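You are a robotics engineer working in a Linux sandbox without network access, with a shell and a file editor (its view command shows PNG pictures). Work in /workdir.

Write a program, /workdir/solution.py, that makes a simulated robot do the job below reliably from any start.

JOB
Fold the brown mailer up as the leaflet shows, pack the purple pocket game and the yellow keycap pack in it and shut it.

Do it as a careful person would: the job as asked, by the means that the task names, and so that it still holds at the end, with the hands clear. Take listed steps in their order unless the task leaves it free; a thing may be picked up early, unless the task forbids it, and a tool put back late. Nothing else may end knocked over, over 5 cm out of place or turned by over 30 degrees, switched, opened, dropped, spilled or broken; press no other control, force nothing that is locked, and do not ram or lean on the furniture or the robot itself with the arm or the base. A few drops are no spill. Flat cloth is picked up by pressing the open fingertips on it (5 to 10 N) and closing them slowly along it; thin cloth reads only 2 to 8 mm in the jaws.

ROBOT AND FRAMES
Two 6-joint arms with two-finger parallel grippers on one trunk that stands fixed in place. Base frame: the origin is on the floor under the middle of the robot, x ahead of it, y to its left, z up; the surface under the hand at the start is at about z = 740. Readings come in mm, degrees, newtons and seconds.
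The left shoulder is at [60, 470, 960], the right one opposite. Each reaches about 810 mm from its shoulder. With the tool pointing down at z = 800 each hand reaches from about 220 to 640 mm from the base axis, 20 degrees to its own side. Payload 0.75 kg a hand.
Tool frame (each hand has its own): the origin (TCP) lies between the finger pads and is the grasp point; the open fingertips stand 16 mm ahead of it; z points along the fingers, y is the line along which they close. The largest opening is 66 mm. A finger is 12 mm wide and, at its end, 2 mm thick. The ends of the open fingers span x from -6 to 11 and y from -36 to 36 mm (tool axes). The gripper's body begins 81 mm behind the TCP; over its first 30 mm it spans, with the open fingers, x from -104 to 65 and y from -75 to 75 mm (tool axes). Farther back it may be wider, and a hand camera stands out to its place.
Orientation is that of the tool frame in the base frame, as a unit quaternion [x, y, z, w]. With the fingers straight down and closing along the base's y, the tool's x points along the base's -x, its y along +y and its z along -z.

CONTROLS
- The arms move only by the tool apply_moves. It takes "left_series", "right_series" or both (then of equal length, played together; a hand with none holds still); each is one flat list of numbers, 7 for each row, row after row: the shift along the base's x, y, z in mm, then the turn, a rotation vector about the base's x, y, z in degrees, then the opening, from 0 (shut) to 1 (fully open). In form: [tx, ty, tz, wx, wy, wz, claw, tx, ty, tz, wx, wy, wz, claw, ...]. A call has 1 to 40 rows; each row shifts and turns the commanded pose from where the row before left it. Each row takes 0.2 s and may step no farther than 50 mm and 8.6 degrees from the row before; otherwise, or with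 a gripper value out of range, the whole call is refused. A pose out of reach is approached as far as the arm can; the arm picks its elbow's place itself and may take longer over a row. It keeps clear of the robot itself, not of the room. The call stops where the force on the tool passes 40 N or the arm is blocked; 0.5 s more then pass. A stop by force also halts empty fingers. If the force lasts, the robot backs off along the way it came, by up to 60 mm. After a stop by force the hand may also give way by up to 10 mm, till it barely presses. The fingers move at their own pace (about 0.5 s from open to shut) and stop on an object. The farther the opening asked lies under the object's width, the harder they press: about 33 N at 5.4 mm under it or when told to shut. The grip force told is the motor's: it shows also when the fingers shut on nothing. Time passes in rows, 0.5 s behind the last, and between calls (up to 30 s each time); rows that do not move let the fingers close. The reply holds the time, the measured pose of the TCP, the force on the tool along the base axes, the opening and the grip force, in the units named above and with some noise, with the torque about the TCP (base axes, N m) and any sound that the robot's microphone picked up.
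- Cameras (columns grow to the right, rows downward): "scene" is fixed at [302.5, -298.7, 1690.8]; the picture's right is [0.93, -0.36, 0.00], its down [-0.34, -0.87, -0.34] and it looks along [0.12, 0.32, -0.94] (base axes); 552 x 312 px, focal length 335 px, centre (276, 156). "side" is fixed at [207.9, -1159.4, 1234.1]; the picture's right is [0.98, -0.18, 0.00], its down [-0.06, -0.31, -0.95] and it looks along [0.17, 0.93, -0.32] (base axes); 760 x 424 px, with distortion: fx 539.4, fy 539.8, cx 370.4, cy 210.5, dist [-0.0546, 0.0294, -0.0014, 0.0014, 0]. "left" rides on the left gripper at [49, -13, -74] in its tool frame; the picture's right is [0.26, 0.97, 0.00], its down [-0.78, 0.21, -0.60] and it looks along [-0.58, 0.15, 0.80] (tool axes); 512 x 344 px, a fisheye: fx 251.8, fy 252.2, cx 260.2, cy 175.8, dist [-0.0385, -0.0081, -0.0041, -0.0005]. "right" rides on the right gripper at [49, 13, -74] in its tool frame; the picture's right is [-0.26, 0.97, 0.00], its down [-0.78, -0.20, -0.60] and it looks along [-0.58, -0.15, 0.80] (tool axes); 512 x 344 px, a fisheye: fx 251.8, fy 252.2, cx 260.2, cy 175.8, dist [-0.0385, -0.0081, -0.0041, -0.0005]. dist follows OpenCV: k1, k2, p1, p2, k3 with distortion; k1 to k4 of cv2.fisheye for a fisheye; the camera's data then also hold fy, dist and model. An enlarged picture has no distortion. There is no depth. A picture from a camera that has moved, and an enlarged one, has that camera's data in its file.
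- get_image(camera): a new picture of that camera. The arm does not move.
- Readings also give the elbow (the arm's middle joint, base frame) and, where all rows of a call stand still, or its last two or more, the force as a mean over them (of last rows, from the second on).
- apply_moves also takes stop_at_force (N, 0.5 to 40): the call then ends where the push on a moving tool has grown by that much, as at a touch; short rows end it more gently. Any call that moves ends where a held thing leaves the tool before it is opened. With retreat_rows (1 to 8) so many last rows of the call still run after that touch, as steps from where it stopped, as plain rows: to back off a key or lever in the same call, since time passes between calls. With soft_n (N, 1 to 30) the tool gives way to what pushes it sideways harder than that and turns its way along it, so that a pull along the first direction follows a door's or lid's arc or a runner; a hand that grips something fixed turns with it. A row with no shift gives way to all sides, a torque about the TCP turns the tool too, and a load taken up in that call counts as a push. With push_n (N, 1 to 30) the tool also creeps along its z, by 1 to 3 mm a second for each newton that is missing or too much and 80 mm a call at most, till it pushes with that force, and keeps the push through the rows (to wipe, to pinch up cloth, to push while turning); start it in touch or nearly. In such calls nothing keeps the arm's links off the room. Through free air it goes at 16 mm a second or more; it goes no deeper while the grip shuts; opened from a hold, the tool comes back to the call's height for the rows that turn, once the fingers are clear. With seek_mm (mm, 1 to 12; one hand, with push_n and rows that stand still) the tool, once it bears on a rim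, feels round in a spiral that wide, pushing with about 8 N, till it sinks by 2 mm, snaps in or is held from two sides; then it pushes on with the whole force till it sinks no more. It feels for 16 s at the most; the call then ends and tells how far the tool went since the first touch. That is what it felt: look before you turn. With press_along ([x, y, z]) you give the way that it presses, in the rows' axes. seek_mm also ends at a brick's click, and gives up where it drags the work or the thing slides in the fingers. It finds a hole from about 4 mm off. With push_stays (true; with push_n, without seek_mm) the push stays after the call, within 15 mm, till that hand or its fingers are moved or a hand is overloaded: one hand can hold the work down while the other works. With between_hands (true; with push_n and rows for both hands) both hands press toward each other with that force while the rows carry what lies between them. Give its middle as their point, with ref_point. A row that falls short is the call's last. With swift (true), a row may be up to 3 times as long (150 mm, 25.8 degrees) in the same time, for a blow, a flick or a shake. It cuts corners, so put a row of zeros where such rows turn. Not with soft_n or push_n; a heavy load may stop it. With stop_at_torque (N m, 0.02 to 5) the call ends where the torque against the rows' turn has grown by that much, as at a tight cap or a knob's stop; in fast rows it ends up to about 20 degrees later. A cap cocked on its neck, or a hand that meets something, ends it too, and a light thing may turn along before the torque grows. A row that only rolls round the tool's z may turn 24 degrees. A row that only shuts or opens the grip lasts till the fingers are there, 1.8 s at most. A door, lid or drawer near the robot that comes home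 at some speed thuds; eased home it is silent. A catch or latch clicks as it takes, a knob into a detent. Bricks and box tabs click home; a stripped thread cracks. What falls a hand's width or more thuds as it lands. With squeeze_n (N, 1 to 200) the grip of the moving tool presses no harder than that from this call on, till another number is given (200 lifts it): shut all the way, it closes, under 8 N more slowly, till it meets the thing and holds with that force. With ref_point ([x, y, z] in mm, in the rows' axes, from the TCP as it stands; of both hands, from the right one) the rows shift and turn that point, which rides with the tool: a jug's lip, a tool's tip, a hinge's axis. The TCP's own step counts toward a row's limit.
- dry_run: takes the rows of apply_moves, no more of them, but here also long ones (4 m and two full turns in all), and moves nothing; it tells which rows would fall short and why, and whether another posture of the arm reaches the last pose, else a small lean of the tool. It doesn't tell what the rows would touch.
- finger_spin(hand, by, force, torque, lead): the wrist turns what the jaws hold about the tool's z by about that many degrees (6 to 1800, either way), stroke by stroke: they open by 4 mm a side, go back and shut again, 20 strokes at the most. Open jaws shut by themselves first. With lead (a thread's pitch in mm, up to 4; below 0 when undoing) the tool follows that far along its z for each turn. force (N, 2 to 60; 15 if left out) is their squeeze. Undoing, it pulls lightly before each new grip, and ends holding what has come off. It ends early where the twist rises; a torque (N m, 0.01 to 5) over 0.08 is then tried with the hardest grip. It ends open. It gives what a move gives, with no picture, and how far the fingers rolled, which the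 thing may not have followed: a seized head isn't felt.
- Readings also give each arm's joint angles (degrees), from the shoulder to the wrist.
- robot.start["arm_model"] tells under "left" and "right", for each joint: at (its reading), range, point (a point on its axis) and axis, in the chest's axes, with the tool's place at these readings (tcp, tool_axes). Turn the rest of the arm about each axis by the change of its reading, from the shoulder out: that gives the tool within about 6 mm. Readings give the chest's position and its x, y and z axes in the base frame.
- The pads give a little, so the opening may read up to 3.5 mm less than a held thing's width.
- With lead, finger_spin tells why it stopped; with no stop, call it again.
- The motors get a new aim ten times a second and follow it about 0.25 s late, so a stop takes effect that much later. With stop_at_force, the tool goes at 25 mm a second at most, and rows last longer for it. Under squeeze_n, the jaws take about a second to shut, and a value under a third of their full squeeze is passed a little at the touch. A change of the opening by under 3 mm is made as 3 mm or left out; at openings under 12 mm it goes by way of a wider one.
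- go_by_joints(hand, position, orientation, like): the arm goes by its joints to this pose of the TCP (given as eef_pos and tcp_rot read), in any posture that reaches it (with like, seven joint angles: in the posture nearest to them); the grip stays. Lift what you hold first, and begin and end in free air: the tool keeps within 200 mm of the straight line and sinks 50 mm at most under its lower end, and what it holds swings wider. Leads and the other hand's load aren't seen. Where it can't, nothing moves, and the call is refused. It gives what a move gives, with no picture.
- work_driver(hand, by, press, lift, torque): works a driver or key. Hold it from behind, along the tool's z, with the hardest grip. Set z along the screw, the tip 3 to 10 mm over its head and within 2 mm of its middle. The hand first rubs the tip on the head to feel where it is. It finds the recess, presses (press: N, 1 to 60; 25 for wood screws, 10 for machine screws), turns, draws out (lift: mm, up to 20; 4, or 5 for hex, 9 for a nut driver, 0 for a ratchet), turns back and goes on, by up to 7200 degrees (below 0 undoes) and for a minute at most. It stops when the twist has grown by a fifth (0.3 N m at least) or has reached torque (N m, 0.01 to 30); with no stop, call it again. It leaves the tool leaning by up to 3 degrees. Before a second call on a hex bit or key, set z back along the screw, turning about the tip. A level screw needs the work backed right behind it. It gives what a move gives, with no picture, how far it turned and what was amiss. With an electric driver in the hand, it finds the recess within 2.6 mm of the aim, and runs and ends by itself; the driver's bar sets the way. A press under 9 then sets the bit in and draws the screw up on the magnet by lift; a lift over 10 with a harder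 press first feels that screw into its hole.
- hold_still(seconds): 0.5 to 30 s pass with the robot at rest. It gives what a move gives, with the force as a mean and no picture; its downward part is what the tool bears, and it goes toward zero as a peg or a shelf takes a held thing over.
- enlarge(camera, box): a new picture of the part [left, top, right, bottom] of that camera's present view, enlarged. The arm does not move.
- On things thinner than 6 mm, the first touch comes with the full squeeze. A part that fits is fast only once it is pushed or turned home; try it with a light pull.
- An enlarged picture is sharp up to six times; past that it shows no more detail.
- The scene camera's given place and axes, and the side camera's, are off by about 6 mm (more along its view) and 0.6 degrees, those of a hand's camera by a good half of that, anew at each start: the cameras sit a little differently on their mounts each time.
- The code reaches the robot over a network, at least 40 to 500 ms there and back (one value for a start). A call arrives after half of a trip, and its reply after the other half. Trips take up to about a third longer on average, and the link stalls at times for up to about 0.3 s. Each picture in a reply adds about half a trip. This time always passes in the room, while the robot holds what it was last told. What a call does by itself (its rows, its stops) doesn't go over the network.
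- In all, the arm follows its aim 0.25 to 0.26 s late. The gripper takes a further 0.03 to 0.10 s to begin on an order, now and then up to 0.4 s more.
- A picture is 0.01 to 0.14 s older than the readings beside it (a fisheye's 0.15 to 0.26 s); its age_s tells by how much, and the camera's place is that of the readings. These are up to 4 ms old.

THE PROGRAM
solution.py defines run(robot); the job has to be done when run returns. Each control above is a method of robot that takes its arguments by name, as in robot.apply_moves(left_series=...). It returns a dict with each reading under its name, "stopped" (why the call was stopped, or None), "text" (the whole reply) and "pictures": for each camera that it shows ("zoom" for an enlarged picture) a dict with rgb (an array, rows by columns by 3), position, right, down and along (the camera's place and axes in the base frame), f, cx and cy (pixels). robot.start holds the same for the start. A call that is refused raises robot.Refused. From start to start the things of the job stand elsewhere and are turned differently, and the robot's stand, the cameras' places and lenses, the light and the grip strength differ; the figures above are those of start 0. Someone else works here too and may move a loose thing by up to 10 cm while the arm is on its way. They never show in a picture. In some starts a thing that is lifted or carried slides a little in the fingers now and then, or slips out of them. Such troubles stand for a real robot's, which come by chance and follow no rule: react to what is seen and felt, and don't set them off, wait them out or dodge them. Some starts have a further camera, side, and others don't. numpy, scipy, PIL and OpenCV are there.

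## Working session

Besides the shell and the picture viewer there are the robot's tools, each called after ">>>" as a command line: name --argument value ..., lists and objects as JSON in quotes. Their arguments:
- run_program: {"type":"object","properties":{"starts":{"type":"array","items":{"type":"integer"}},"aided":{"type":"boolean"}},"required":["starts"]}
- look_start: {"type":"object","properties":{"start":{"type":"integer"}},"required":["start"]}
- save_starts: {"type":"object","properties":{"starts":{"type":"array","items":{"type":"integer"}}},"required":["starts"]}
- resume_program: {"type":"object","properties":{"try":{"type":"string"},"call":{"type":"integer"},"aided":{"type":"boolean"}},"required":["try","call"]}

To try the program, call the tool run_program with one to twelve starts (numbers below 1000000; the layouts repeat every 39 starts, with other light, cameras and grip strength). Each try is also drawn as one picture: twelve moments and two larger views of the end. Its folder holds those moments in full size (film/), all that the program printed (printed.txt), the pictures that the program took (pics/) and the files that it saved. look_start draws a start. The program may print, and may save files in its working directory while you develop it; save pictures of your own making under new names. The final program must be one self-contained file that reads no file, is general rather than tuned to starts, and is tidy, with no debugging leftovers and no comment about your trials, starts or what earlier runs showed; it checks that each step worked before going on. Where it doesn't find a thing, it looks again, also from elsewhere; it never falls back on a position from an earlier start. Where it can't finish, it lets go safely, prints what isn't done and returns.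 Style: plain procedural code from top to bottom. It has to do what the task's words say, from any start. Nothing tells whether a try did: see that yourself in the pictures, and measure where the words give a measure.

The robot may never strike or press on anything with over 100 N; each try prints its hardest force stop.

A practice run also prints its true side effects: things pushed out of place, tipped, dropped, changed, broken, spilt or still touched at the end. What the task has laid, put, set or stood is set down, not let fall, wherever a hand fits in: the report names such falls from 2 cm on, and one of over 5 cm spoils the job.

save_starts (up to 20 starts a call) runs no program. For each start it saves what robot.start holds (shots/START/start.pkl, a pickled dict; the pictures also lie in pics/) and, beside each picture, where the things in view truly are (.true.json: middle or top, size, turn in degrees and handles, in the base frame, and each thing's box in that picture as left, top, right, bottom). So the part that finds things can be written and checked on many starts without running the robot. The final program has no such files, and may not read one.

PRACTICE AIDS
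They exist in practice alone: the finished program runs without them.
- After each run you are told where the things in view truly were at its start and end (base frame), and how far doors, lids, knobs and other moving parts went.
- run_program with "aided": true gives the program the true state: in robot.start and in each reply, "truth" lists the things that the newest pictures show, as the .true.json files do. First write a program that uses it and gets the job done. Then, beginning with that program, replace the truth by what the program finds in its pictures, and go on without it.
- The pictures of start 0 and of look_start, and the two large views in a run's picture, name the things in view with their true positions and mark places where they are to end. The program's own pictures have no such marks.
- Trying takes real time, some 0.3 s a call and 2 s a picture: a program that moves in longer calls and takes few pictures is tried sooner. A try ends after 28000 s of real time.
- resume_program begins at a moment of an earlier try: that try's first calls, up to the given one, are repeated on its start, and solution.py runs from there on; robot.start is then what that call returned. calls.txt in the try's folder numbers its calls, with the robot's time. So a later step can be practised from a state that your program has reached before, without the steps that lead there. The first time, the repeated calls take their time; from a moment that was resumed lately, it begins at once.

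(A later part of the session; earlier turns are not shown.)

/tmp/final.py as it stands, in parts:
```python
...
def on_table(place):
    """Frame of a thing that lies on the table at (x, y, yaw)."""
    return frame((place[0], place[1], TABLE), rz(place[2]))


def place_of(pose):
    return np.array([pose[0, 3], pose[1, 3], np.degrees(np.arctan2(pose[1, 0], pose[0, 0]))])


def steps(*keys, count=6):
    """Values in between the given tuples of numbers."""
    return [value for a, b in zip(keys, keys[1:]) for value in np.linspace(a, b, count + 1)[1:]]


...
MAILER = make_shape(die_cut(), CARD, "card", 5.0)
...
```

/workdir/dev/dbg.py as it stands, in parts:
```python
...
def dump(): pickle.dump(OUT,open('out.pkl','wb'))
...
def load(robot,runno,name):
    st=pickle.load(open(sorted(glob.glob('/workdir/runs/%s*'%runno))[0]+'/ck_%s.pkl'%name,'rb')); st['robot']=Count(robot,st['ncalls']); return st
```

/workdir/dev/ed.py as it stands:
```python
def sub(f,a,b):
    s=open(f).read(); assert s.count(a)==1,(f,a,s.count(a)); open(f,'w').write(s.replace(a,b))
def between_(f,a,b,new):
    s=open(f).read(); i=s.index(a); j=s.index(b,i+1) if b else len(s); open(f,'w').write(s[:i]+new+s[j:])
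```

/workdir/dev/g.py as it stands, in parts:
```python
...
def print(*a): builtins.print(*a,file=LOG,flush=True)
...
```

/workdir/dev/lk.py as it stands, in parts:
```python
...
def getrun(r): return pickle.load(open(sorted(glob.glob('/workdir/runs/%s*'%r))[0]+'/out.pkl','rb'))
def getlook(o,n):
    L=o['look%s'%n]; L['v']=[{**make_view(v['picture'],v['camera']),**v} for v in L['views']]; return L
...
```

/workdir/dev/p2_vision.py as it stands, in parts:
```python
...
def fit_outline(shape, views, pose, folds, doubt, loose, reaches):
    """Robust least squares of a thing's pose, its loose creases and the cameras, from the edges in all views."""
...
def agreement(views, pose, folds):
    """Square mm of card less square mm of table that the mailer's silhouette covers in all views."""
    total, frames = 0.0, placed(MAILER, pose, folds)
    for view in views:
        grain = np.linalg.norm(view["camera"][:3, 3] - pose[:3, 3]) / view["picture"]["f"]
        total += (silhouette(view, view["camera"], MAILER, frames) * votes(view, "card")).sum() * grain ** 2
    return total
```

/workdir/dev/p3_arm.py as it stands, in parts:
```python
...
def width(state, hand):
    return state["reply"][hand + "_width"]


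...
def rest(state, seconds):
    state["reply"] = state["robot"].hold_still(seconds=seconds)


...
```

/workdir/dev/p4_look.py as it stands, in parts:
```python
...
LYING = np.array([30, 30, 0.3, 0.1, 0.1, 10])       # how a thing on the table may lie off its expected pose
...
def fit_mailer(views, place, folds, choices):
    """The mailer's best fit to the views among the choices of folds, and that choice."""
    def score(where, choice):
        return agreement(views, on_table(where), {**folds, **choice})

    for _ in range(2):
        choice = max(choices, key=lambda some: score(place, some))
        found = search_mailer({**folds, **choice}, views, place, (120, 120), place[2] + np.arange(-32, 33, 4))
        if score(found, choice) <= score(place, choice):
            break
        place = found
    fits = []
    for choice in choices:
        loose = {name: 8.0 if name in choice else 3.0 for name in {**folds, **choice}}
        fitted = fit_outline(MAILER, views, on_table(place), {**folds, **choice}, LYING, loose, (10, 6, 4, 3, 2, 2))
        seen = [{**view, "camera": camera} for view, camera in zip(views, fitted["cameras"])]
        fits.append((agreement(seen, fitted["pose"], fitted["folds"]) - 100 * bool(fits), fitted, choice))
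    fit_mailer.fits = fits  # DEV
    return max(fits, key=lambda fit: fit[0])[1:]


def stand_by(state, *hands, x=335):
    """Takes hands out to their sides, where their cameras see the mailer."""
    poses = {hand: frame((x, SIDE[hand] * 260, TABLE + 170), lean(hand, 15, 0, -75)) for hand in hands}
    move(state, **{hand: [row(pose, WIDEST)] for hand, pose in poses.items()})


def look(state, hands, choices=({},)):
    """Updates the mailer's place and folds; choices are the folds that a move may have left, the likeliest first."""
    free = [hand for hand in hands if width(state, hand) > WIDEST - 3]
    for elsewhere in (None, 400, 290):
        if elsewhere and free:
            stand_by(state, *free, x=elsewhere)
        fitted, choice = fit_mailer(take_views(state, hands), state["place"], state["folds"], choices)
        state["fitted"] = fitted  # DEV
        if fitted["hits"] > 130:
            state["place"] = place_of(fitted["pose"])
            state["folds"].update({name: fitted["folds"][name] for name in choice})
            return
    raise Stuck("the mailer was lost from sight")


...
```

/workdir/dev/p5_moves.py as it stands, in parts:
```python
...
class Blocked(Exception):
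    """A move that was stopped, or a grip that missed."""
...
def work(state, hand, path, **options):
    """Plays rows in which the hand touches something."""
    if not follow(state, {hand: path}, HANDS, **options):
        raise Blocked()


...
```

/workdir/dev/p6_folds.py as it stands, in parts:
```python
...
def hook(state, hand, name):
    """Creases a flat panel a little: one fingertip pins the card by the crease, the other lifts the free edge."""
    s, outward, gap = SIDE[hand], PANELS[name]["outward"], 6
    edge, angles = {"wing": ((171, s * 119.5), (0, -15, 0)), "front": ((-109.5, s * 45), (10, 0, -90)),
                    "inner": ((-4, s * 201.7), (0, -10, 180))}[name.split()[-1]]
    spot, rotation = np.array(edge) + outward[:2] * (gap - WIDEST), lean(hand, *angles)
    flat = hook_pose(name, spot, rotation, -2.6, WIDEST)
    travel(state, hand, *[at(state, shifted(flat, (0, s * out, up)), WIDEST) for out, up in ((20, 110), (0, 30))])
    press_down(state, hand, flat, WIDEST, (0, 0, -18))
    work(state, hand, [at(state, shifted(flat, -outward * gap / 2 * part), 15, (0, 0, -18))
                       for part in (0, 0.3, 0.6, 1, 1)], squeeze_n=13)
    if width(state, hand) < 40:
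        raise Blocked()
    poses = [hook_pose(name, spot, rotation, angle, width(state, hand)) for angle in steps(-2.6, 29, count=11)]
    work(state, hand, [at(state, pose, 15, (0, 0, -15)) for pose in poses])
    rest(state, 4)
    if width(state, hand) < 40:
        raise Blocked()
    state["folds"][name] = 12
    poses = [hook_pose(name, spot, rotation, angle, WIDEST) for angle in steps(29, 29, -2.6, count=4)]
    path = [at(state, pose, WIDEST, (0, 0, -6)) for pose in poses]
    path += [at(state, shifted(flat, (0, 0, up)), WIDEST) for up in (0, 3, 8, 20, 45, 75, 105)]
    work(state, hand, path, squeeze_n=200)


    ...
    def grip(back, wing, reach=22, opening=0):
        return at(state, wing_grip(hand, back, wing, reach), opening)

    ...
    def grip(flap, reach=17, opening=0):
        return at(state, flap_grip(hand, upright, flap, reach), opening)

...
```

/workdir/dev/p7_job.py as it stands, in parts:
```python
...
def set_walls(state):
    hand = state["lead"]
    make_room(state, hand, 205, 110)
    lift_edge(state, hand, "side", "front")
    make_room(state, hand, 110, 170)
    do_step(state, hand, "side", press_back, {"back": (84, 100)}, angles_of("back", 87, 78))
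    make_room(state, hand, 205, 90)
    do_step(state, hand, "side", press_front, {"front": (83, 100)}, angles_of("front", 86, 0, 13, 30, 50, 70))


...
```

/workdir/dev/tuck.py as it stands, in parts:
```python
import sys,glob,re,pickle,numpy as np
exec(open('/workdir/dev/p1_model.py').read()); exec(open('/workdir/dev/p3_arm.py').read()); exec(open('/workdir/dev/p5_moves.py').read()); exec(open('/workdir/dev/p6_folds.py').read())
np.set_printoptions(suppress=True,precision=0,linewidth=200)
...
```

```bash
cd /workdir/dev; cat > /tmp/a.py <<'E'
exec(open('/workdir/dev/lk.py').read().split("if __name__")[0])
o=getrun('090_start181')
for n in (38,39):
    L=getlook(o,n)
    f,c=fit_mailer(L['v'],L['before'][0],L['before'][1],L['choices'])
    for sc,ft,ch in fit_mailer.fits:
        seen=[{**v,'camera':cam} for v,cam in zip(L['v'],ft['cameras'])]
        print(n,ch,round(sc),[round(agreement([s],ft['pose'],ft['folds'])) for s in seen],ft['hits'],place_of(ft['pose']),{k:round(v) for k,v in ft['folds'].items()})
E
python3 /tmp/a.py; cat p2_*.py
```

```text
38 {'flap': 68} 71164 [30854, 17860, 22449] 503 [389.2  -0.3  -0.1] {'left wing': 4, 'back': 89, 'lid': 0, 'front': 91, 'left back ear': 92, 'right back ear': 91, 'left front ear': 92, 'right front ear': 92, 'right inner': 92, 'right outer': 90, 'right top': 87, 'left inner': 92, 'left outer': 90, 'left top': 87, 'flap': 67}
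38 {'flap': 0} 68532 [27795, 18001, 22836] 442 [389.2  -1.2   0. ] {'left wing': 6, 'back': 90, 'lid': 1, 'front': 91, 'left back ear': 92, 'right back ear': 91, 'left front ear': 92, 'right front ear': 92, 'right inner': 92, 'right outer': 91, 'right top': 87, 'left inner': 92, 'left outer': 90, 'left top': 87, 'flap': 0}
38 {'flap': 20} 72076 [31111, 18023, 23042] 474 [389.2  -1.3   0. ] {'left wing': 7, 'back': 90, 'lid': 1, 'front': 91, 'left back ear': 92, 'right back ear': 91, 'left front ear': 92, 'right front ear': 92, 'right inner': 92, 'right outer': 91, 'right top': 87, 'left inner': 92, 'left outer': 89, 'left top': 87, 'flap': 21}
38 {'flap': 45} 71005 [30865, 17861, 22379] 496 [389.3  -0.1  -0.1] {'left wing': 4, 'back': 89, 'lid': 0, 'front': 91, 'left back ear': 92, 'right back ear': 91, 'left front ear': 92, 'right front ear': 92, 'right inner': 92, 'right outer': 91, 'right top': 87, 'left inner': 92, 'left outer': 91, 'left top': 87, 'flap': 45}
39 {'flap': 68} 71537 [31000, 17912, 22625] 487 [388.8  -0.6   0. ] {'left wing': 5, 'back': 90, 'lid': 0, 'front': 91, 'left back ear': 92, 'right back ear': 91, 'left front ear': 92, 'right front ear': 92, 'right inner': 92, 'right outer': 91, 'right top': 87, 'left inner': 92, 'left outer': 90, 'left top': 87, 'flap': 67}
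39 {'flap': 0} 68731 [27871, 18039, 22922] 433 [388.7  -1.6   0.1] {'left wing': 6, 'back': 90, 'lid': 1, 'front': 91, 'left back ear': 92, 'right back ear': 91, 'left front ear': 92, 'right front ear': 92, 'right inner': 92, 'right outer': 91, 'right top': 87, 'left inner': 92, 'left outer': 90, 'left top': 87, 'flap': 0}
39 {'flap': 20} 72108 [31143, 18024, 23041] 469 [388.7  -1.5   0.1] {'left wing': 6, 'back': 90, 'lid': 1, 'front': 91, 'left back ear': 92, 'right back ear': 91, 'left front ear': 92, 'right front ear': 92, 'right inner': 92, 'right outer': 91, 'right top': 87, 'left inner': 92, 'left outer': 90, 'left top': 87, 'flap': 22}
39 {'flap': 45} 71332 [30997, 17901, 22534] 486 [388.8  -0.6   0. ] {'left wing': 4, 'back': 90, 'lid': 0, 'front': 91, 'left back ear': 92, 'right back ear': 91, 'left front ear': 92, 'right front ear': 92, 'right inner': 92, 'right outer': 91, 'right top': 87, 'left inner': 92, 'left outer': 90, 'left top': 87, 'flap': 45}


# ---------------------------------------------------------------- pictures

TABLE_GREEN = np.array([122, 145, 128], np.float32)
CELL = 4.0      # mm per pixel of a top view


def camera_frame(picture):
    return frame(picture["position"], squared_up([picture["right"], picture["down"], picture["along"]]))


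def pixels(picture, local):
    """Pixels of points that are given in the camera's own frame."""
    x, y, z = np.moveaxis(np.asarray(local, float), -1, 0)
    k = picture.get("dist")
    if picture.get("model") == "fisheye":
        radius = np.hypot(x, y) + 1e-9
        angle = np.minimum(np.arctan2(radius, z), 1.45)
        t = angle ** 2
        scale = angle * (1 + t * (k[0] + t * (k[1] + t * (k[2] + t * k[3])))) / radius
        a, b = x * scale, y * scale
    else:
        a, b = x / np.maximum(z, 1.0), y / np.maximum(z, 1.0)
        if k is not None:
            t = np.minimum(a * a + b * b, 2.0)
            scale = 1 + t * (k[0] + t * (k[1] + t * k[4]))
            a, b = (a * scale + 2 * k[2] * a * b + k[3] * (t + 2 * a * a),
                    b * scale + k[2] * (t + 2 * b * b) + 2 * k[3] * a * b)
    return np.stack([a * picture["f"] + picture["cx"], b * picture.get("fy", picture["f"]) + picture["cy"]], -1)


def sample(image, spots):
    spots = np.clip(spots, -9, 9999).astype(np.float32)
    return cv2.remap(image, spots[..., 0], spots[..., 1], cv2.INTER_LINEAR)


def rays_of(picture, camera):
    """The direction in which each pixel looks, near enough."""
    height, width = picture["rgb"].shape[:2]
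    a, b = np.meshgrid(np.arange(width) - picture["cx"], np.arange(height) - picture["cy"])
    radius = np.hypot(a, b) + 1e-6
    depth = radius / np.tan(radius / picture["f"]) if picture.get("model") == "fisheye" else picture["f"] + 0 * a
    return np.stack([a, b, depth], -1) @ camera[:3, :3].T / np.hypot(radius, depth)[..., None]


def make_view(picture, camera):
    """A picture as maps of card, purple and yellow: 1 for that colour, -1 for the table, 0 for the grey robot."""
    raw = cv2.GaussianBlur(picture["rgb"].astype(np.float32), (0, 0), 0.8)
    rays = rays_of(picture, camera)
    ends = camera[:2, 3] + rays[..., :2] * (camera[2, 3] - TABLE) / np.maximum(-rays[..., 2:], 1e-6)
    area = (np.abs(ends - (420, 0)) < (190, 520)).all(-1)
    colours = raw[area & (raw.sum(-1) > 150)]
    table = TABLE_GREEN
    if len(colours) > 300:
        redness = (colours[:, 0] - colours[:, 1]) / colours.sum(1)
        table = np.median(colours[redness < np.percentile(redness, 5) + 0.025], axis=0)
    red, green, blue = np.moveaxis(raw * TABLE_GREEN / table, -1, 0)
    total = red + green + blue + 30
    card = (red - green) / total / 0.057 + np.clip((raw[..., 0] - 240) / 25, 0, 1)
    purple = (blue - green) / total / 0.04
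    yellow = np.minimum(2 * card + 0.9, 2 - purple)
    grey = (total < 330) & (np.abs(card) < 0.45) & (np.abs(purple) < 0.5) | (total < 70)
    return {"picture": picture, "camera": camera, "area": area, "steepness": -rays[..., 2], "card": card,
            "purple": np.minimum(purple, 3) * ~grey, "yellow": np.clip(yellow, -1.2, 2) * ~grey}


def votes(view, colour):
    """Firm votes for and against a colour; beyond the work area only those against count."""
    shade = view[colour]
    return (np.clip(2 * shade - 0.7, 0, 1) * view["area"] + np.clip(2 * shade + 0.7, -1, 0)).astype(np.float32)


def top_view(view, image, centre, half, height):
    """An image laid out on a level plane: rows along x, columns along y."""
    xs, ys = np.meshgrid(*(centre[k] + np.arange(-half[k], half[k] + CELL / 2, CELL) for k in (0, 1)), indexing="ij")
    local = carry(inverse(view["camera"]), np.stack([xs, ys, np.full_like(xs, height)], -1))
    spots = pixels(view["picture"], local)
    spots[local[..., 2] < 0.3 * np.linalg.norm(local, axis=-1)] = -9
    return sample(image, spots)


def fill(mask, corners):
    cv2.fillPoly(mask, [np.round(np.clip(corners, -9000, 9000) * 8).astype(np.int32)], 1, shift=3)


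def silhouette(view, camera, shape, frames, scale=1):
    """Mask of a thing as the camera would see it."""
    mask = np.zeros(np.array(view["card"].shape) * scale, np.uint8)
    to_camera = inverse(camera)
    for name, panel in shape["panels"].items():
        outline = panel["outline"]
        dense = np.linspace(outline, np.roll(outline, -1, 0), 6, endpoint=False, axis=1).reshape(-1, 2)
        for z in np.linspace(0, shape["thickness"], int(shape["thickness"] / 2) + 2):
            local = carry(to_camera @ frames[name], np.column_stack([dense, np.full(len(dense), z)]))
            fill(mask, (pixels(view["picture"], local) + 0.5) * scale - 0.5)
    return mask


def placed(shape, pose, folds):
    return {name: pose @ local for name, local in panel_frames(folds, shape["panels"]).items()}


# ---------------------------------------------------------------- finding things

def with_ring(inside, gap):
    """Weights that average over a mask, and over a ring around it."""
    ring = cv2.dilate(inside, None, iterations=gap + 5) - cv2.dilate(inside, None, iterations=gap)
    return np.float32(inside / inside.sum()), np.float32(ring / ring.sum())


def peak(scores, centre, slack, yaw):
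    spot = np.array(np.unravel_index(scores.argmax(), scores.shape))
    return float(scores.max()), np.array([*(centre[:2] - np.array(slack) + spot * CELL), yaw], float)


def search_mailer(folds, views, centre, slack, yaws):
    """The (x, y, yaw) at which the mailer's silhouette fits the views best."""
    size, level, peaks = 72, TABLE + CARD / 2, []
    tops = [top_view(view, votes(view, "card"), centre, np.array(slack) + size * CELL, level) for view in views]
    for yaw in yaws:
        frames, scores = placed(MAILER, on_table((*centre[:2], yaw)), folds), 0
        for view, top in zip(views, tops):
            eye, inside = view["camera"][:3, 3], np.zeros((2 * size + 1,) * 2, np.uint8)
            for name, panel in PANELS.items():
                corners = carry(frames[name], np.insert(panel["outline"], 2, CARD / 2, axis=1))
                cast = eye + (corners - eye) * (eye[2] - level) / np.maximum(eye[2] - corners[:, 2:], 20)
                fill(inside, ((cast[:, :2] - centre[:2]) / CELL + size)[:, ::-1])
            scores = scores + cv2.matchTemplate(top, np.subtract(*with_ring(inside, 0)), cv2.TM_CCORR)
        peaks.append(peak(scores, centre, slack, yaw))
    return max(peaks, key=lambda found: found[0])[1]


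def search_pack(shape, views, centre, slack):
    """How well (0 to 1) and at which (x, y, yaw) the views together show a pack with bare table all around it."""
    size, level, top, peaks = 20, TABLE + shape["thickness"] / 2, 0, []
    for view in views:
        image = votes({**view, "area": 1}, shape["colour"]) * np.clip(view["steepness"] / 0.35 - 1, 0, 1)
        top = top + top_view(view, np.float32(image), centre, np.array(slack) + size * CELL, level)
    top = np.clip(top / 1.2, -1, 1)
    for yaw in range(0, 180, 10):
        inside = np.zeros((2 * size + 1,) * 2, np.uint8)
        fill(inside, (shape["corners"] @ rz(yaw)[:2, :2].T / CELL + size)[:, ::-1])
        inside, ring = with_ring(inside, 1)
        around = cv2.matchTemplate(np.maximum(top, 2 * top), ring, cv2.TM_CCORR)
        peaks.append(peak((cv2.matchTemplate(top, inside, cv2.TM_CCORR) - around) / 2, centre, slack, yaw))
    return max(peaks, key=lambda found: found[0])


def outline_matches(view, camera, shape, frames, reach):
    """Points of the silhouette that have an edge to the table near them: panel, point, pixels per mm, miss."""
    picture, shade = view["picture"], view[shape["colour"]]
    mask = silhouette(view, camera, shape, frames, 2)
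    names = np.concatenate([[name] * len(panel["rim"]) for name, panel in shape["panels"].items()])
    points = np.vstack([carry(frames[name], panel["rim"]) for name, panel in shape["panels"].items()])
    tangents = np.vstack([panel["tangents"] @ frames[name][:3, :3].T for name, panel in shape["panels"].items()])
    local = carry(inverse(camera), points)
    spots = pixels(picture, local)
    slopes = np.stack([pixels(picture, local + 0.1 * axis) - spots for axis in camera[:3, :3]], -1) * 10
    along = np.einsum("nij,nj->ni", slopes, tangents)
    normals = along[:, ::-1] * (1, -1) / (np.linalg.norm(along, axis=1, keepdims=True) + 1e-9)
    covered = sample(mask, (spots[:, None] + normals[:, None] * np.array([[1], [3], [-1], [-3]])) * 2 + 0.5) > 0
    outward, inward = ~covered[:, :2].any(1), ~covered[:, 2:].any(1)
    normals[inward] *= -1
    twins = spots.reshape(-1, 2, 2)[:, ::-1].reshape(-1, 2)
    keep = (outward != inward) & (local[:, 2] > 15) & (((twins - spots) * normals).sum(1) <= 0)
    keep = np.flatnonzero(keep & (spots > 3).all(1) & (spots < np.array(shade.shape[::-1]) - 4).all(1))
    if not len(keep):
        return names[keep], points[keep], points[keep], np.zeros(0)
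    offsets = np.arange(-reach - 3, reach + 3.01, 0.5)
    line = sample(shade, spots[keep, None] + normals[keep, None] * offsets[None, :, None])
    inside, outside = line[:, :-12], line[:, 12:]
    before, after = line[:, 6:-6] - (inside + outside) / 2, line[:, 7:-5] - (inside + outside) / 2
    crossing = (np.minimum(inside, -outside) > 0.44) & (before >= 0) & (after < 0)
    misses = np.where(crossing, offsets[6:-6] + 0.5 * before / np.where(crossing, before - after, 1), np.inf)
    miss = misses[np.arange(len(keep)), np.abs(misses).argmin(1)]
    keep, miss = keep[np.isfinite(miss)], miss[np.isfinite(miss)]
    return names[keep], points[keep], np.einsum("ni,nij->nj", normals[keep], slopes[keep]), miss


def motion(points, pulls, pose):
    """Pixels that matched points move per mm and degree of a twist of the frame that they ride on."""
    return np.hstack([pulls @ pose[:3, :3], np.radians(np.cross(points - pose[:3, 3], pulls) @ pose[:3, :3])])


def fit_outline(shape, views, pose, folds, doubt, loose, reaches):
    """Robust least squares of a thing's pose, its loose creases and the cameras, from the edges in all views."""
    prior = np.concatenate([doubt, list(loose.values())] + [view["doubt"] for view in views])
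    x, first = np.zeros(len(prior)), 6 + len(loose)
    for reach in reaches + (None,):
        fitted = {"pose": pose @ twist(x[:6]),
                  "folds": {**folds, **{name: folds.get(name, 0) + x[6 + k] for k, name in enumerate(loose)}},
                  "cameras": [view["camera"] @ twist(six) for view, six in zip(views, x[first:].reshape(-1, 6))]}
        if reach is None:
            break
        frames, rows, misses = placed(shape, fitted["pose"], fitted["folds"]), [], []
        for k, camera in enumerate(fitted["cameras"]):
            names, points, pulls, miss = outline_matches(views[k], camera, shape, frames, reach)
            slope = np.zeros((len(miss), len(x)))
            slope[:, :6] = motion(points, pulls, fitted["pose"])
            slope[:, first + 6 * k:first + 6 * k + 6] = -motion(points, pulls, camera)
            for column, name in enumerate(loose, 6):
                riding = np.array([name in PANELS[panel]["line"] for panel in names], bool)
                about = motion(points, pulls, frames[name] @ frame(PANELS[name]["crease"]))
                slope[:, column] = riding * (about[:, 3:] @ PANELS[name]["axis"])
            rows.append(slope)
            misses.append(miss)
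        slope, miss = np.vstack(rows), np.concatenate(misses)
        step, scale = np.zeros(len(x)), max(0.8, reach / 3)
        for _ in range(6):
            weight = 1 / (1 + ((slope @ step - miss) / scale) ** 2) ** 2 / (2 * scale) ** 2
            normal = slope.T @ (slope * weight[:, None]) + np.diag(prior ** -2.0)
            step = np.linalg.solve(normal, slope.T @ (weight * miss) - x / prior ** 2)
        x = x + step
    spread = np.linalg.inv(normal)
    return {**fitted, "spread": spread, "hits": int((np.abs(slope @ step - miss) < 1.2).sum()),
            "errors": dict(zip(loose, np.sqrt(np.diag(spread))[6:]))}


def agreement(views, pose, folds):
    """Square mm of card less square mm of table that the mailer's silhouette covers in all views."""
    total, frames = 0.0, placed(MAILER, pose, folds)
    for view in views:
        grain = np.linalg.norm(view["camera"][:3, 3] - pose[:3, 3]) / view["picture"]["f"]
        total += (silhouette(view, view["camera"], MAILER, frames) * votes(view, "card")).sum() * grain ** 2
    return total
```

View /workdir/dev/m.png

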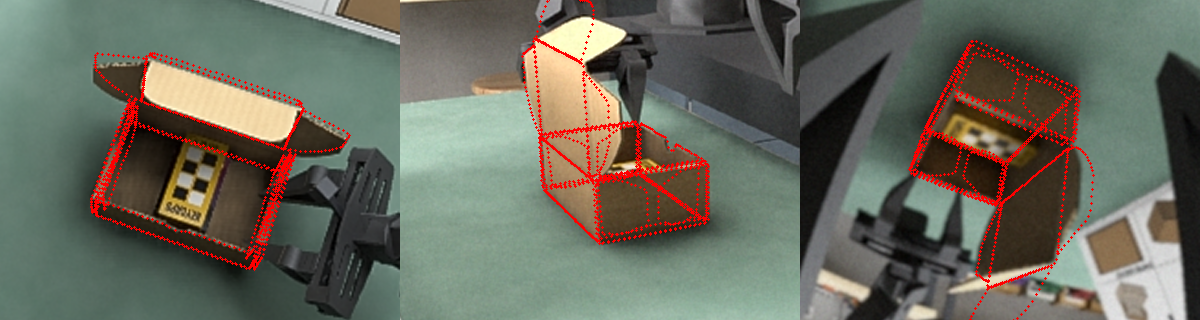

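```bash
cd /workdir/dev; cat lk2.py; cat ed.py; ls ../runs | tail -40 | tr '\n' ' '; grep -h -A3 "^press_front" ../runs/0[6-9]*/log.txt | grep -o "FR [0-9-]*/[0-9-]*" | sort | uniq -c | sort -k3 | tr '\n' ';'; nproc
```

```text
import time
exec(open('/workdir/dev/lk.py').read().split("if __name__")[0])
def sh(n): return ''.join(w[0] for w in n.split()) if ' ' in n else n[:2].upper()
def redo(o,n,choices=None,verbose=True):
    L=getlook(o,n); P=o.get('look%d'%(n-1),L); place,folds=L.get('before',(P['place'],{**L['folds'],**{k:v for k,v in P['folds'].items() if any(k in c for c in L['choices'])}}))
    choices=choices or L['choices']; t=time.time(); f,c=fit_mailer(L['v'],place,folds,choices)
    names=list({k:0 for c in choices for k in c})
    print('L%d'%n,'true',' '.join('%s %d'%(sh(k),L['now'].get(k,-999)) for k in names),'| est',' '.join('%d'%f['folds'].get(k,0) for k in names),'d',place_of(f['pose'])-L['truth'],'h',f['hits'],'t%.1f'%(time.time()-t))
    if verbose: top=max(x[0] for x in fit_mailer.fits); print('     ',' | '.join('%s: %d'%(','.join('%d'%x[1]['folds'].get(k,0) for k in names),x[0]-top) for x in fit_mailer.fits))
    return L,f
if __name__=='__main__' and sys.argv[0].endswith('lk2.py'):
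    o=getrun(sys.argv[1])
    ns=[int(x) for x in sys.argv[2].split(',')] if len(sys.argv)>2 else [int(k[4:]) for k in o if k.startswith('look') and len(o[k]['choices'])>1]
    for n in ns: redo(o,n)
def sub(f,a,b):
    s=open(f).read(); assert s.count(a)==1,(f,a,s.count(a)); open(f,'w').write(s.replace(a,b))
def between_(f,a,b,new):
    s=open(f).read(); i=s.index(a); j=s.index(b,i+1) if b else len(s); open(f,'w').write(s[:i]+new+s[j:])
074_start36 075_start24 076_start36 077_start1 077_start12 077_start23 077_start27 078_start27 079_start12 080_start23 081_start119 081_start120 081_start121 081_start146 081_start147 081_start155 082_start155 084_start156 084_start161 084_start162 084_start163 084_start164 084_start165 084_start170 084_start194 085_start162 086_start165 087_start165 088_start165 089_start162 090_start156 090_start166 090_start167 090_start171 090_start172 090_start173 090_start174 090_start175 090_start181 090_start182       2 FR 82/87;      1 FR 83/84;      2 FR 83/86;      1 FR 84/85;      6 FR 85/86;     13 FR 85/87;      2 FR 85/88;      1 FR 85/92;      5 FR 86/87;      1 FR 87/88;      1 FR 88/87;      1 FR 89/91;2
```

```bash
cd /workdir/dev; cat > /tmp/b.py <<'E'
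exec(open('/workdir/dev/lk2.py').read().split("if __name__=='__main__' and sys.argv[0].endswith('lk2")[0])
cv2.setNumThreads(1)
res=[]
for r in sys.argv[2:]:
    o=getrun(r)
    for n in [int(k[4:]) for k in o if k.startswith('look') and len(o[k]['choices'])>1]:
        L=getlook(o,n)
        if 'before' not in L or not L['now']: continue
        f,c=fit_mailer(L['v'],*L['before'],L['choices']); fits=fit_mailer.fits
        names=list({k:0 for c in L['choices'] for k in c})
        ib=int(np.argmax([x[0] for x in fits]))
        X=[]
        for a in (ib,0):
            b=fits[a][1]; seen=[{**v,'camera':cam} for v,cam in zip(L['v'],b['cameras'])]
            X.append([agreement(seen,b['pose'],{**b['folds'],**{k:x[1]['folds'].get(k,0) for k in names}})-100*bool(i) for i,x in enumerate(fits)])
        err=[max(abs(x[1]['folds'].get(k,0)-L['now'].get(k,x[1]['folds'].get(k,0))) for k in names) for x in fits]
        res.append((r,n,names,[L['now'].get(k) for k in names],[[x[1]['folds'].get(k,0) for k in names] for x in fits],[x[0] for x in fits],X,err))
    pickle.dump(res,open(sys.argv[1],'wb'))
E
export OMP_NUM_THREADS=1 OPENBLAS_NUM_THREADS=1
(timeout 560 python3 /tmp/b.py /tmp/r1.pkl 090_start181 090_start156 090_start166 090_start167 090_start171 090_start172 090_start173 090_start174 090_start175 090_start182 & timeout 560 python3 /tmp/b.py /tmp/r2.pkl 084_start156 084_start162 085_start162 086_start165 089_start162 084_start161 084_start163 084_start164 084_start165 084_start170 084_start194; wait)
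cat > /tmp/c.py <<'E'
import pickle,numpy as np
R=pickle.load(open('/tmp/r1.pkl','rb'))+pickle.load(open('/tmp/r2.pkl','rb')); print(len(R))
for r,n,names,true,est,sc,X,err in R:
    a=int(np.argmax(sc)); b=int(np.argmax(X[0])); c=int(np.argmax(X[1]))
    if max(err[a],err[b],err[c])>min(err)+6: print(r,n,names,np.round(true),'old',np.round(est[a]),'new',np.round(est[b]),'first-pose',np.round(est[c]))
E
python3 /tmp/c.py
```

```text
209
090_start181 38 ['flap'] [68.] old [21.] new [67.] first-pose [67.]
090_start181 39 ['flap'] [68.] old [22.] new [67.] first-pose [67.]
090_start181 40 ['flap'] [68.] old [21.] new [67.] first-pose [67.]
090_start181 41 ['flap'] [68.] old [22.] new [67.] first-pose [67.]
084_start162 42 ['lid', 'flap', 'left wing', 'right wing'] [ 0. 87. 92. 61.] old [ 0. 69. 97. 86.] new [ 0. 69. 97. 86.] first-pose [35. 70. 97. 86.]
084_start162 45 ['lid', 'flap', 'left wing', 'right wing'] [21. 91. 92. 33.] old [22. 71. 97. 86.] new [22. 71. 97. 86.] first-pose [22. 71. 97. 86.]
084_start162 48 ['lid', 'flap', 'left wing', 'right wing'] [24. 90. 92. 22.] old [89. 88. 97. 86.] new [89. 88. 97. 86.] first-pose [89. 88. 97. 86.]
```

```bash
cd /workdir/dev; python3 - <<'E'
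from ed import *
between_('p4_look.py','    fits = []\n    for choice in choices:','def stand_by','''    fits = []
    for choice in choices:
        loose = {name: 8.0 if name in choice else 3.0 for name in {**folds, **choice}}
        fitted = fit_outline(MAILER, views, on_table(place), {**folds, **choice}, LYING, loose, (10, 6, 4, 3, 2, 2))
        fits.append({**fitted, "choice": choice})
    fit_mailer.fits = fits  # DEV
    best = max(fits, key=lambda fit: merit(fit, fit))
    return max(fits, key=lambda fit: merit(fit, best))


''')
sub('p4_look.py','''    """The mailer's best fit to the views among the choices of folds, and that choice."""
    def score(where, choice):
        return agreement(views, on_table(where), {**folds, **choice})
''','''    """The mailer's best fit to the views among the choices of folds."""
    def score(where, choice):
        return agreement(views, on_table(where), {**folds, **choice})

    def merit(fit, base):
        """How well the creases in question agree with the views when all else is as in the base fit."""
        creases = {name: fit["folds"].get(name, 0) for choice in choices for name in choice}
        seen = [{**view, "camera": camera} for view, camera in zip(views, base["cameras"])]
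        return agreement(seen, base["pose"], {**base["folds"], **creases}) + 100 * (fit is fits[0])
''')
sub('p4_look.py','fitted, choice = fit_mailer(','fitted = fit_mailer(')
sub('p4_look.py','''fitted["folds"][name] for name in choice})''','''fitted["folds"][name] for name in fitted["choice"]})''')
sub('p7_job.py','{"front": (83, 100)}','{"front": (79, 100)}')
sub('p6_folds.py','''    rest(state, 4)
    work(state, hand, [grip(flap) for flap in steps(122, 72, count=8)])''','''    rest(state, 4)
    if width(state, hand) < 1:
        raise Blocked()
    work(state, hand, [grip(flap) for flap in steps(122, 72, count=8)])''')
E
sed -n '/^def fit_mailer/,/^def stand_by/p' p4_look.py; grep -n "fit_mailer" *.py | grep -v "^p4"; python3 tr.py 090_start181 0 1 2>&1 | head -3; cat tr.py; grep -n "fold_flap\|fold_in" ../runs/090_start181/log.txt ../runs/090_start182/log.txt ../runs/090_start171/log.txt
```

```text
def fit_mailer(views, place, folds, choices):
    """The mailer's best fit to the views among the choices of folds."""
    def score(where, choice):
        return agreement(views, on_table(where), {**folds, **choice})

    def merit(fit, base):
        """How well the creases in question agree with the views when all else is as in the base fit."""
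        creases = {name: fit["folds"].get(name, 0) for choice in choices for name in choice}
        seen = [{**view, "camera": camera} for view, camera in zip(views, base["cameras"])]
        return agreement(seen, base["pose"], {**base["folds"], **creases}) + 100 * (fit is fits[0])

    for _ in range(2):
        choice = max(choices, key=lambda some: score(place, some))
        found = search_mailer({**folds, **choice}, views, place, (120, 120), place[2] + np.arange(-32, 33, 4))
        if score(found, choice) <= score(place, choice):
            break
        place = found
    fits = []
    for choice in choices:
        loose = {name: 8.0 if name in choice else 3.0 for name in {**folds, **choice}}
        fitted = fit_outline(MAILER, views, on_table(place), {**folds, **choice}, LYING, loose, (10, 6, 4, 3, 2, 2))
        fits.append({**fitted, "choice": choice})
    fit_mailer.fits = fits  # DEV
    best = max(fits, key=lambda fit: merit(fit, fit))
    return max(fits, key=lambda fit: merit(fit, best))


def stand_by(state, *hands, x=335):
lk2.py:6:    choices=choices or L['choices']; t=time.time(); f,c=fit_mailer(L['v'],place,folds,choices)
lk2.py:9:    if verbose: top=max(x[0] for x in fit_mailer.fits); print('     ',' | '.join('%s: %d'%(','.join('%d'%x[1]['folds'].get(k,0) for k in names),x[0]-top) for x in fit_mailer.fits))
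1 L[ 53 112 130][ 13 61 145] w66 f[ 2 -2 -2] R[ -78 -135 144][ -91 -198 130] w66 f[1 2 0] [276  47  25] t0  
import pickle,sys,glob,numpy as np
exec(open('/workdir/dev/p1_model.py').read()); np.set_printoptions(suppress=True,linewidth=220)
o=pickle.load(open(sorted(glob.glob('/workdir/runs/%s*'%sys.argv[1]))[0]+'/out.pkl','rb'))
a,b=int(sys.argv[2]),int(sys.argv[3]); keep=sys.argv[4:]
for n,(name,moved,H,txt,tp,stop,heard,pl) in o['trace'].items():
    if a<=n<=b:
        Mi=inverse(on_table(pl if tp is None else tp)); s=''
        for h,(P,w,f) in H.items():
            if ('-l' in keep and h=='left') or ('-r' in keep and h=='right'): continue
            P=Mi@P; s+=' %s%s%s w%.0f f%s'%(h[0].upper() if h in moved else h[0],carry(P,(0,w/2,0)).round().astype(int),carry(P,(0,-w/2,0)).round().astype(int) if w>5 else '',w,np.round(f).astype(int))
        parts=txt.split('] ',1)[-1].split()
        print(n,' '.join(s.split()),None if tp is None else tp.astype(int),' '.join(p for p in parts[1:] if not keep or p.split(':')[0] in keep or p[0]=='t'),stop and stop[:50] or '',heard or '')
../runs/090_start181/log.txt:34:fold_in l left front ear @147
../runs/090_start181/log.txt:36:fold_in l left back ear @160
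../runs/090_start181/log.txt:40:fold_in r right front ear @184
../runs/090_start181/log.txt:42:fold_in r right back ear @197
../runs/090_start181/log.txt:74:fold_flap l flap @345
../runs/090_start181/log.txt:76:fold_flap l flap @356
../runs/090_start181/log.txt:78:fold_flap l flap @363
../runs/090_start181/log.txt:80:fold_flap l flap @370
../runs/090_start181/log.txt:87:    do_step(state, "left", "rim", fold_flap, {"flap": (55, 90)}, angles_of("flap", 68, 0, 20, 45))
../runs/090_start182/log.txt:30:fold_in l left front ear @123
../runs/090_start182/log.txt:32:fold_in l left back ear @135
../runs/090_start182/log.txt:36:fold_in r right front ear @156
../runs/090_start182/log.txt:38:fold_in r right back ear @168
../runs/090_start182/log.txt:70:fold_flap l flap @298
../runs/090_start182/log.txt:72:fold_in l left wing @308
../runs/090_start182/log.txt:76:fold_in r right wing @327
../runs/090_start171/log.txt:31:fold_in l left front ear @142
../runs/090_start171/log.txt:33:fold_in l left back ear @155
../runs/090_start171/log.txt:37:fold_in r right front ear @180
../runs/090_start171/log.txt:39:fold_in r right back ear @193
../runs/090_start171/log.txt:72:fold_flap l flap @343
../runs/090_start171/log.txt:74:fold_in l left wing @354
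../runs/090_start171/log.txt:76:fold_in l left wing @366
../runs/090_start171/log.txt:80:fold_in r right wing @388
../runs/090_start171/log.txt:82:fold_in r right wing @400
```

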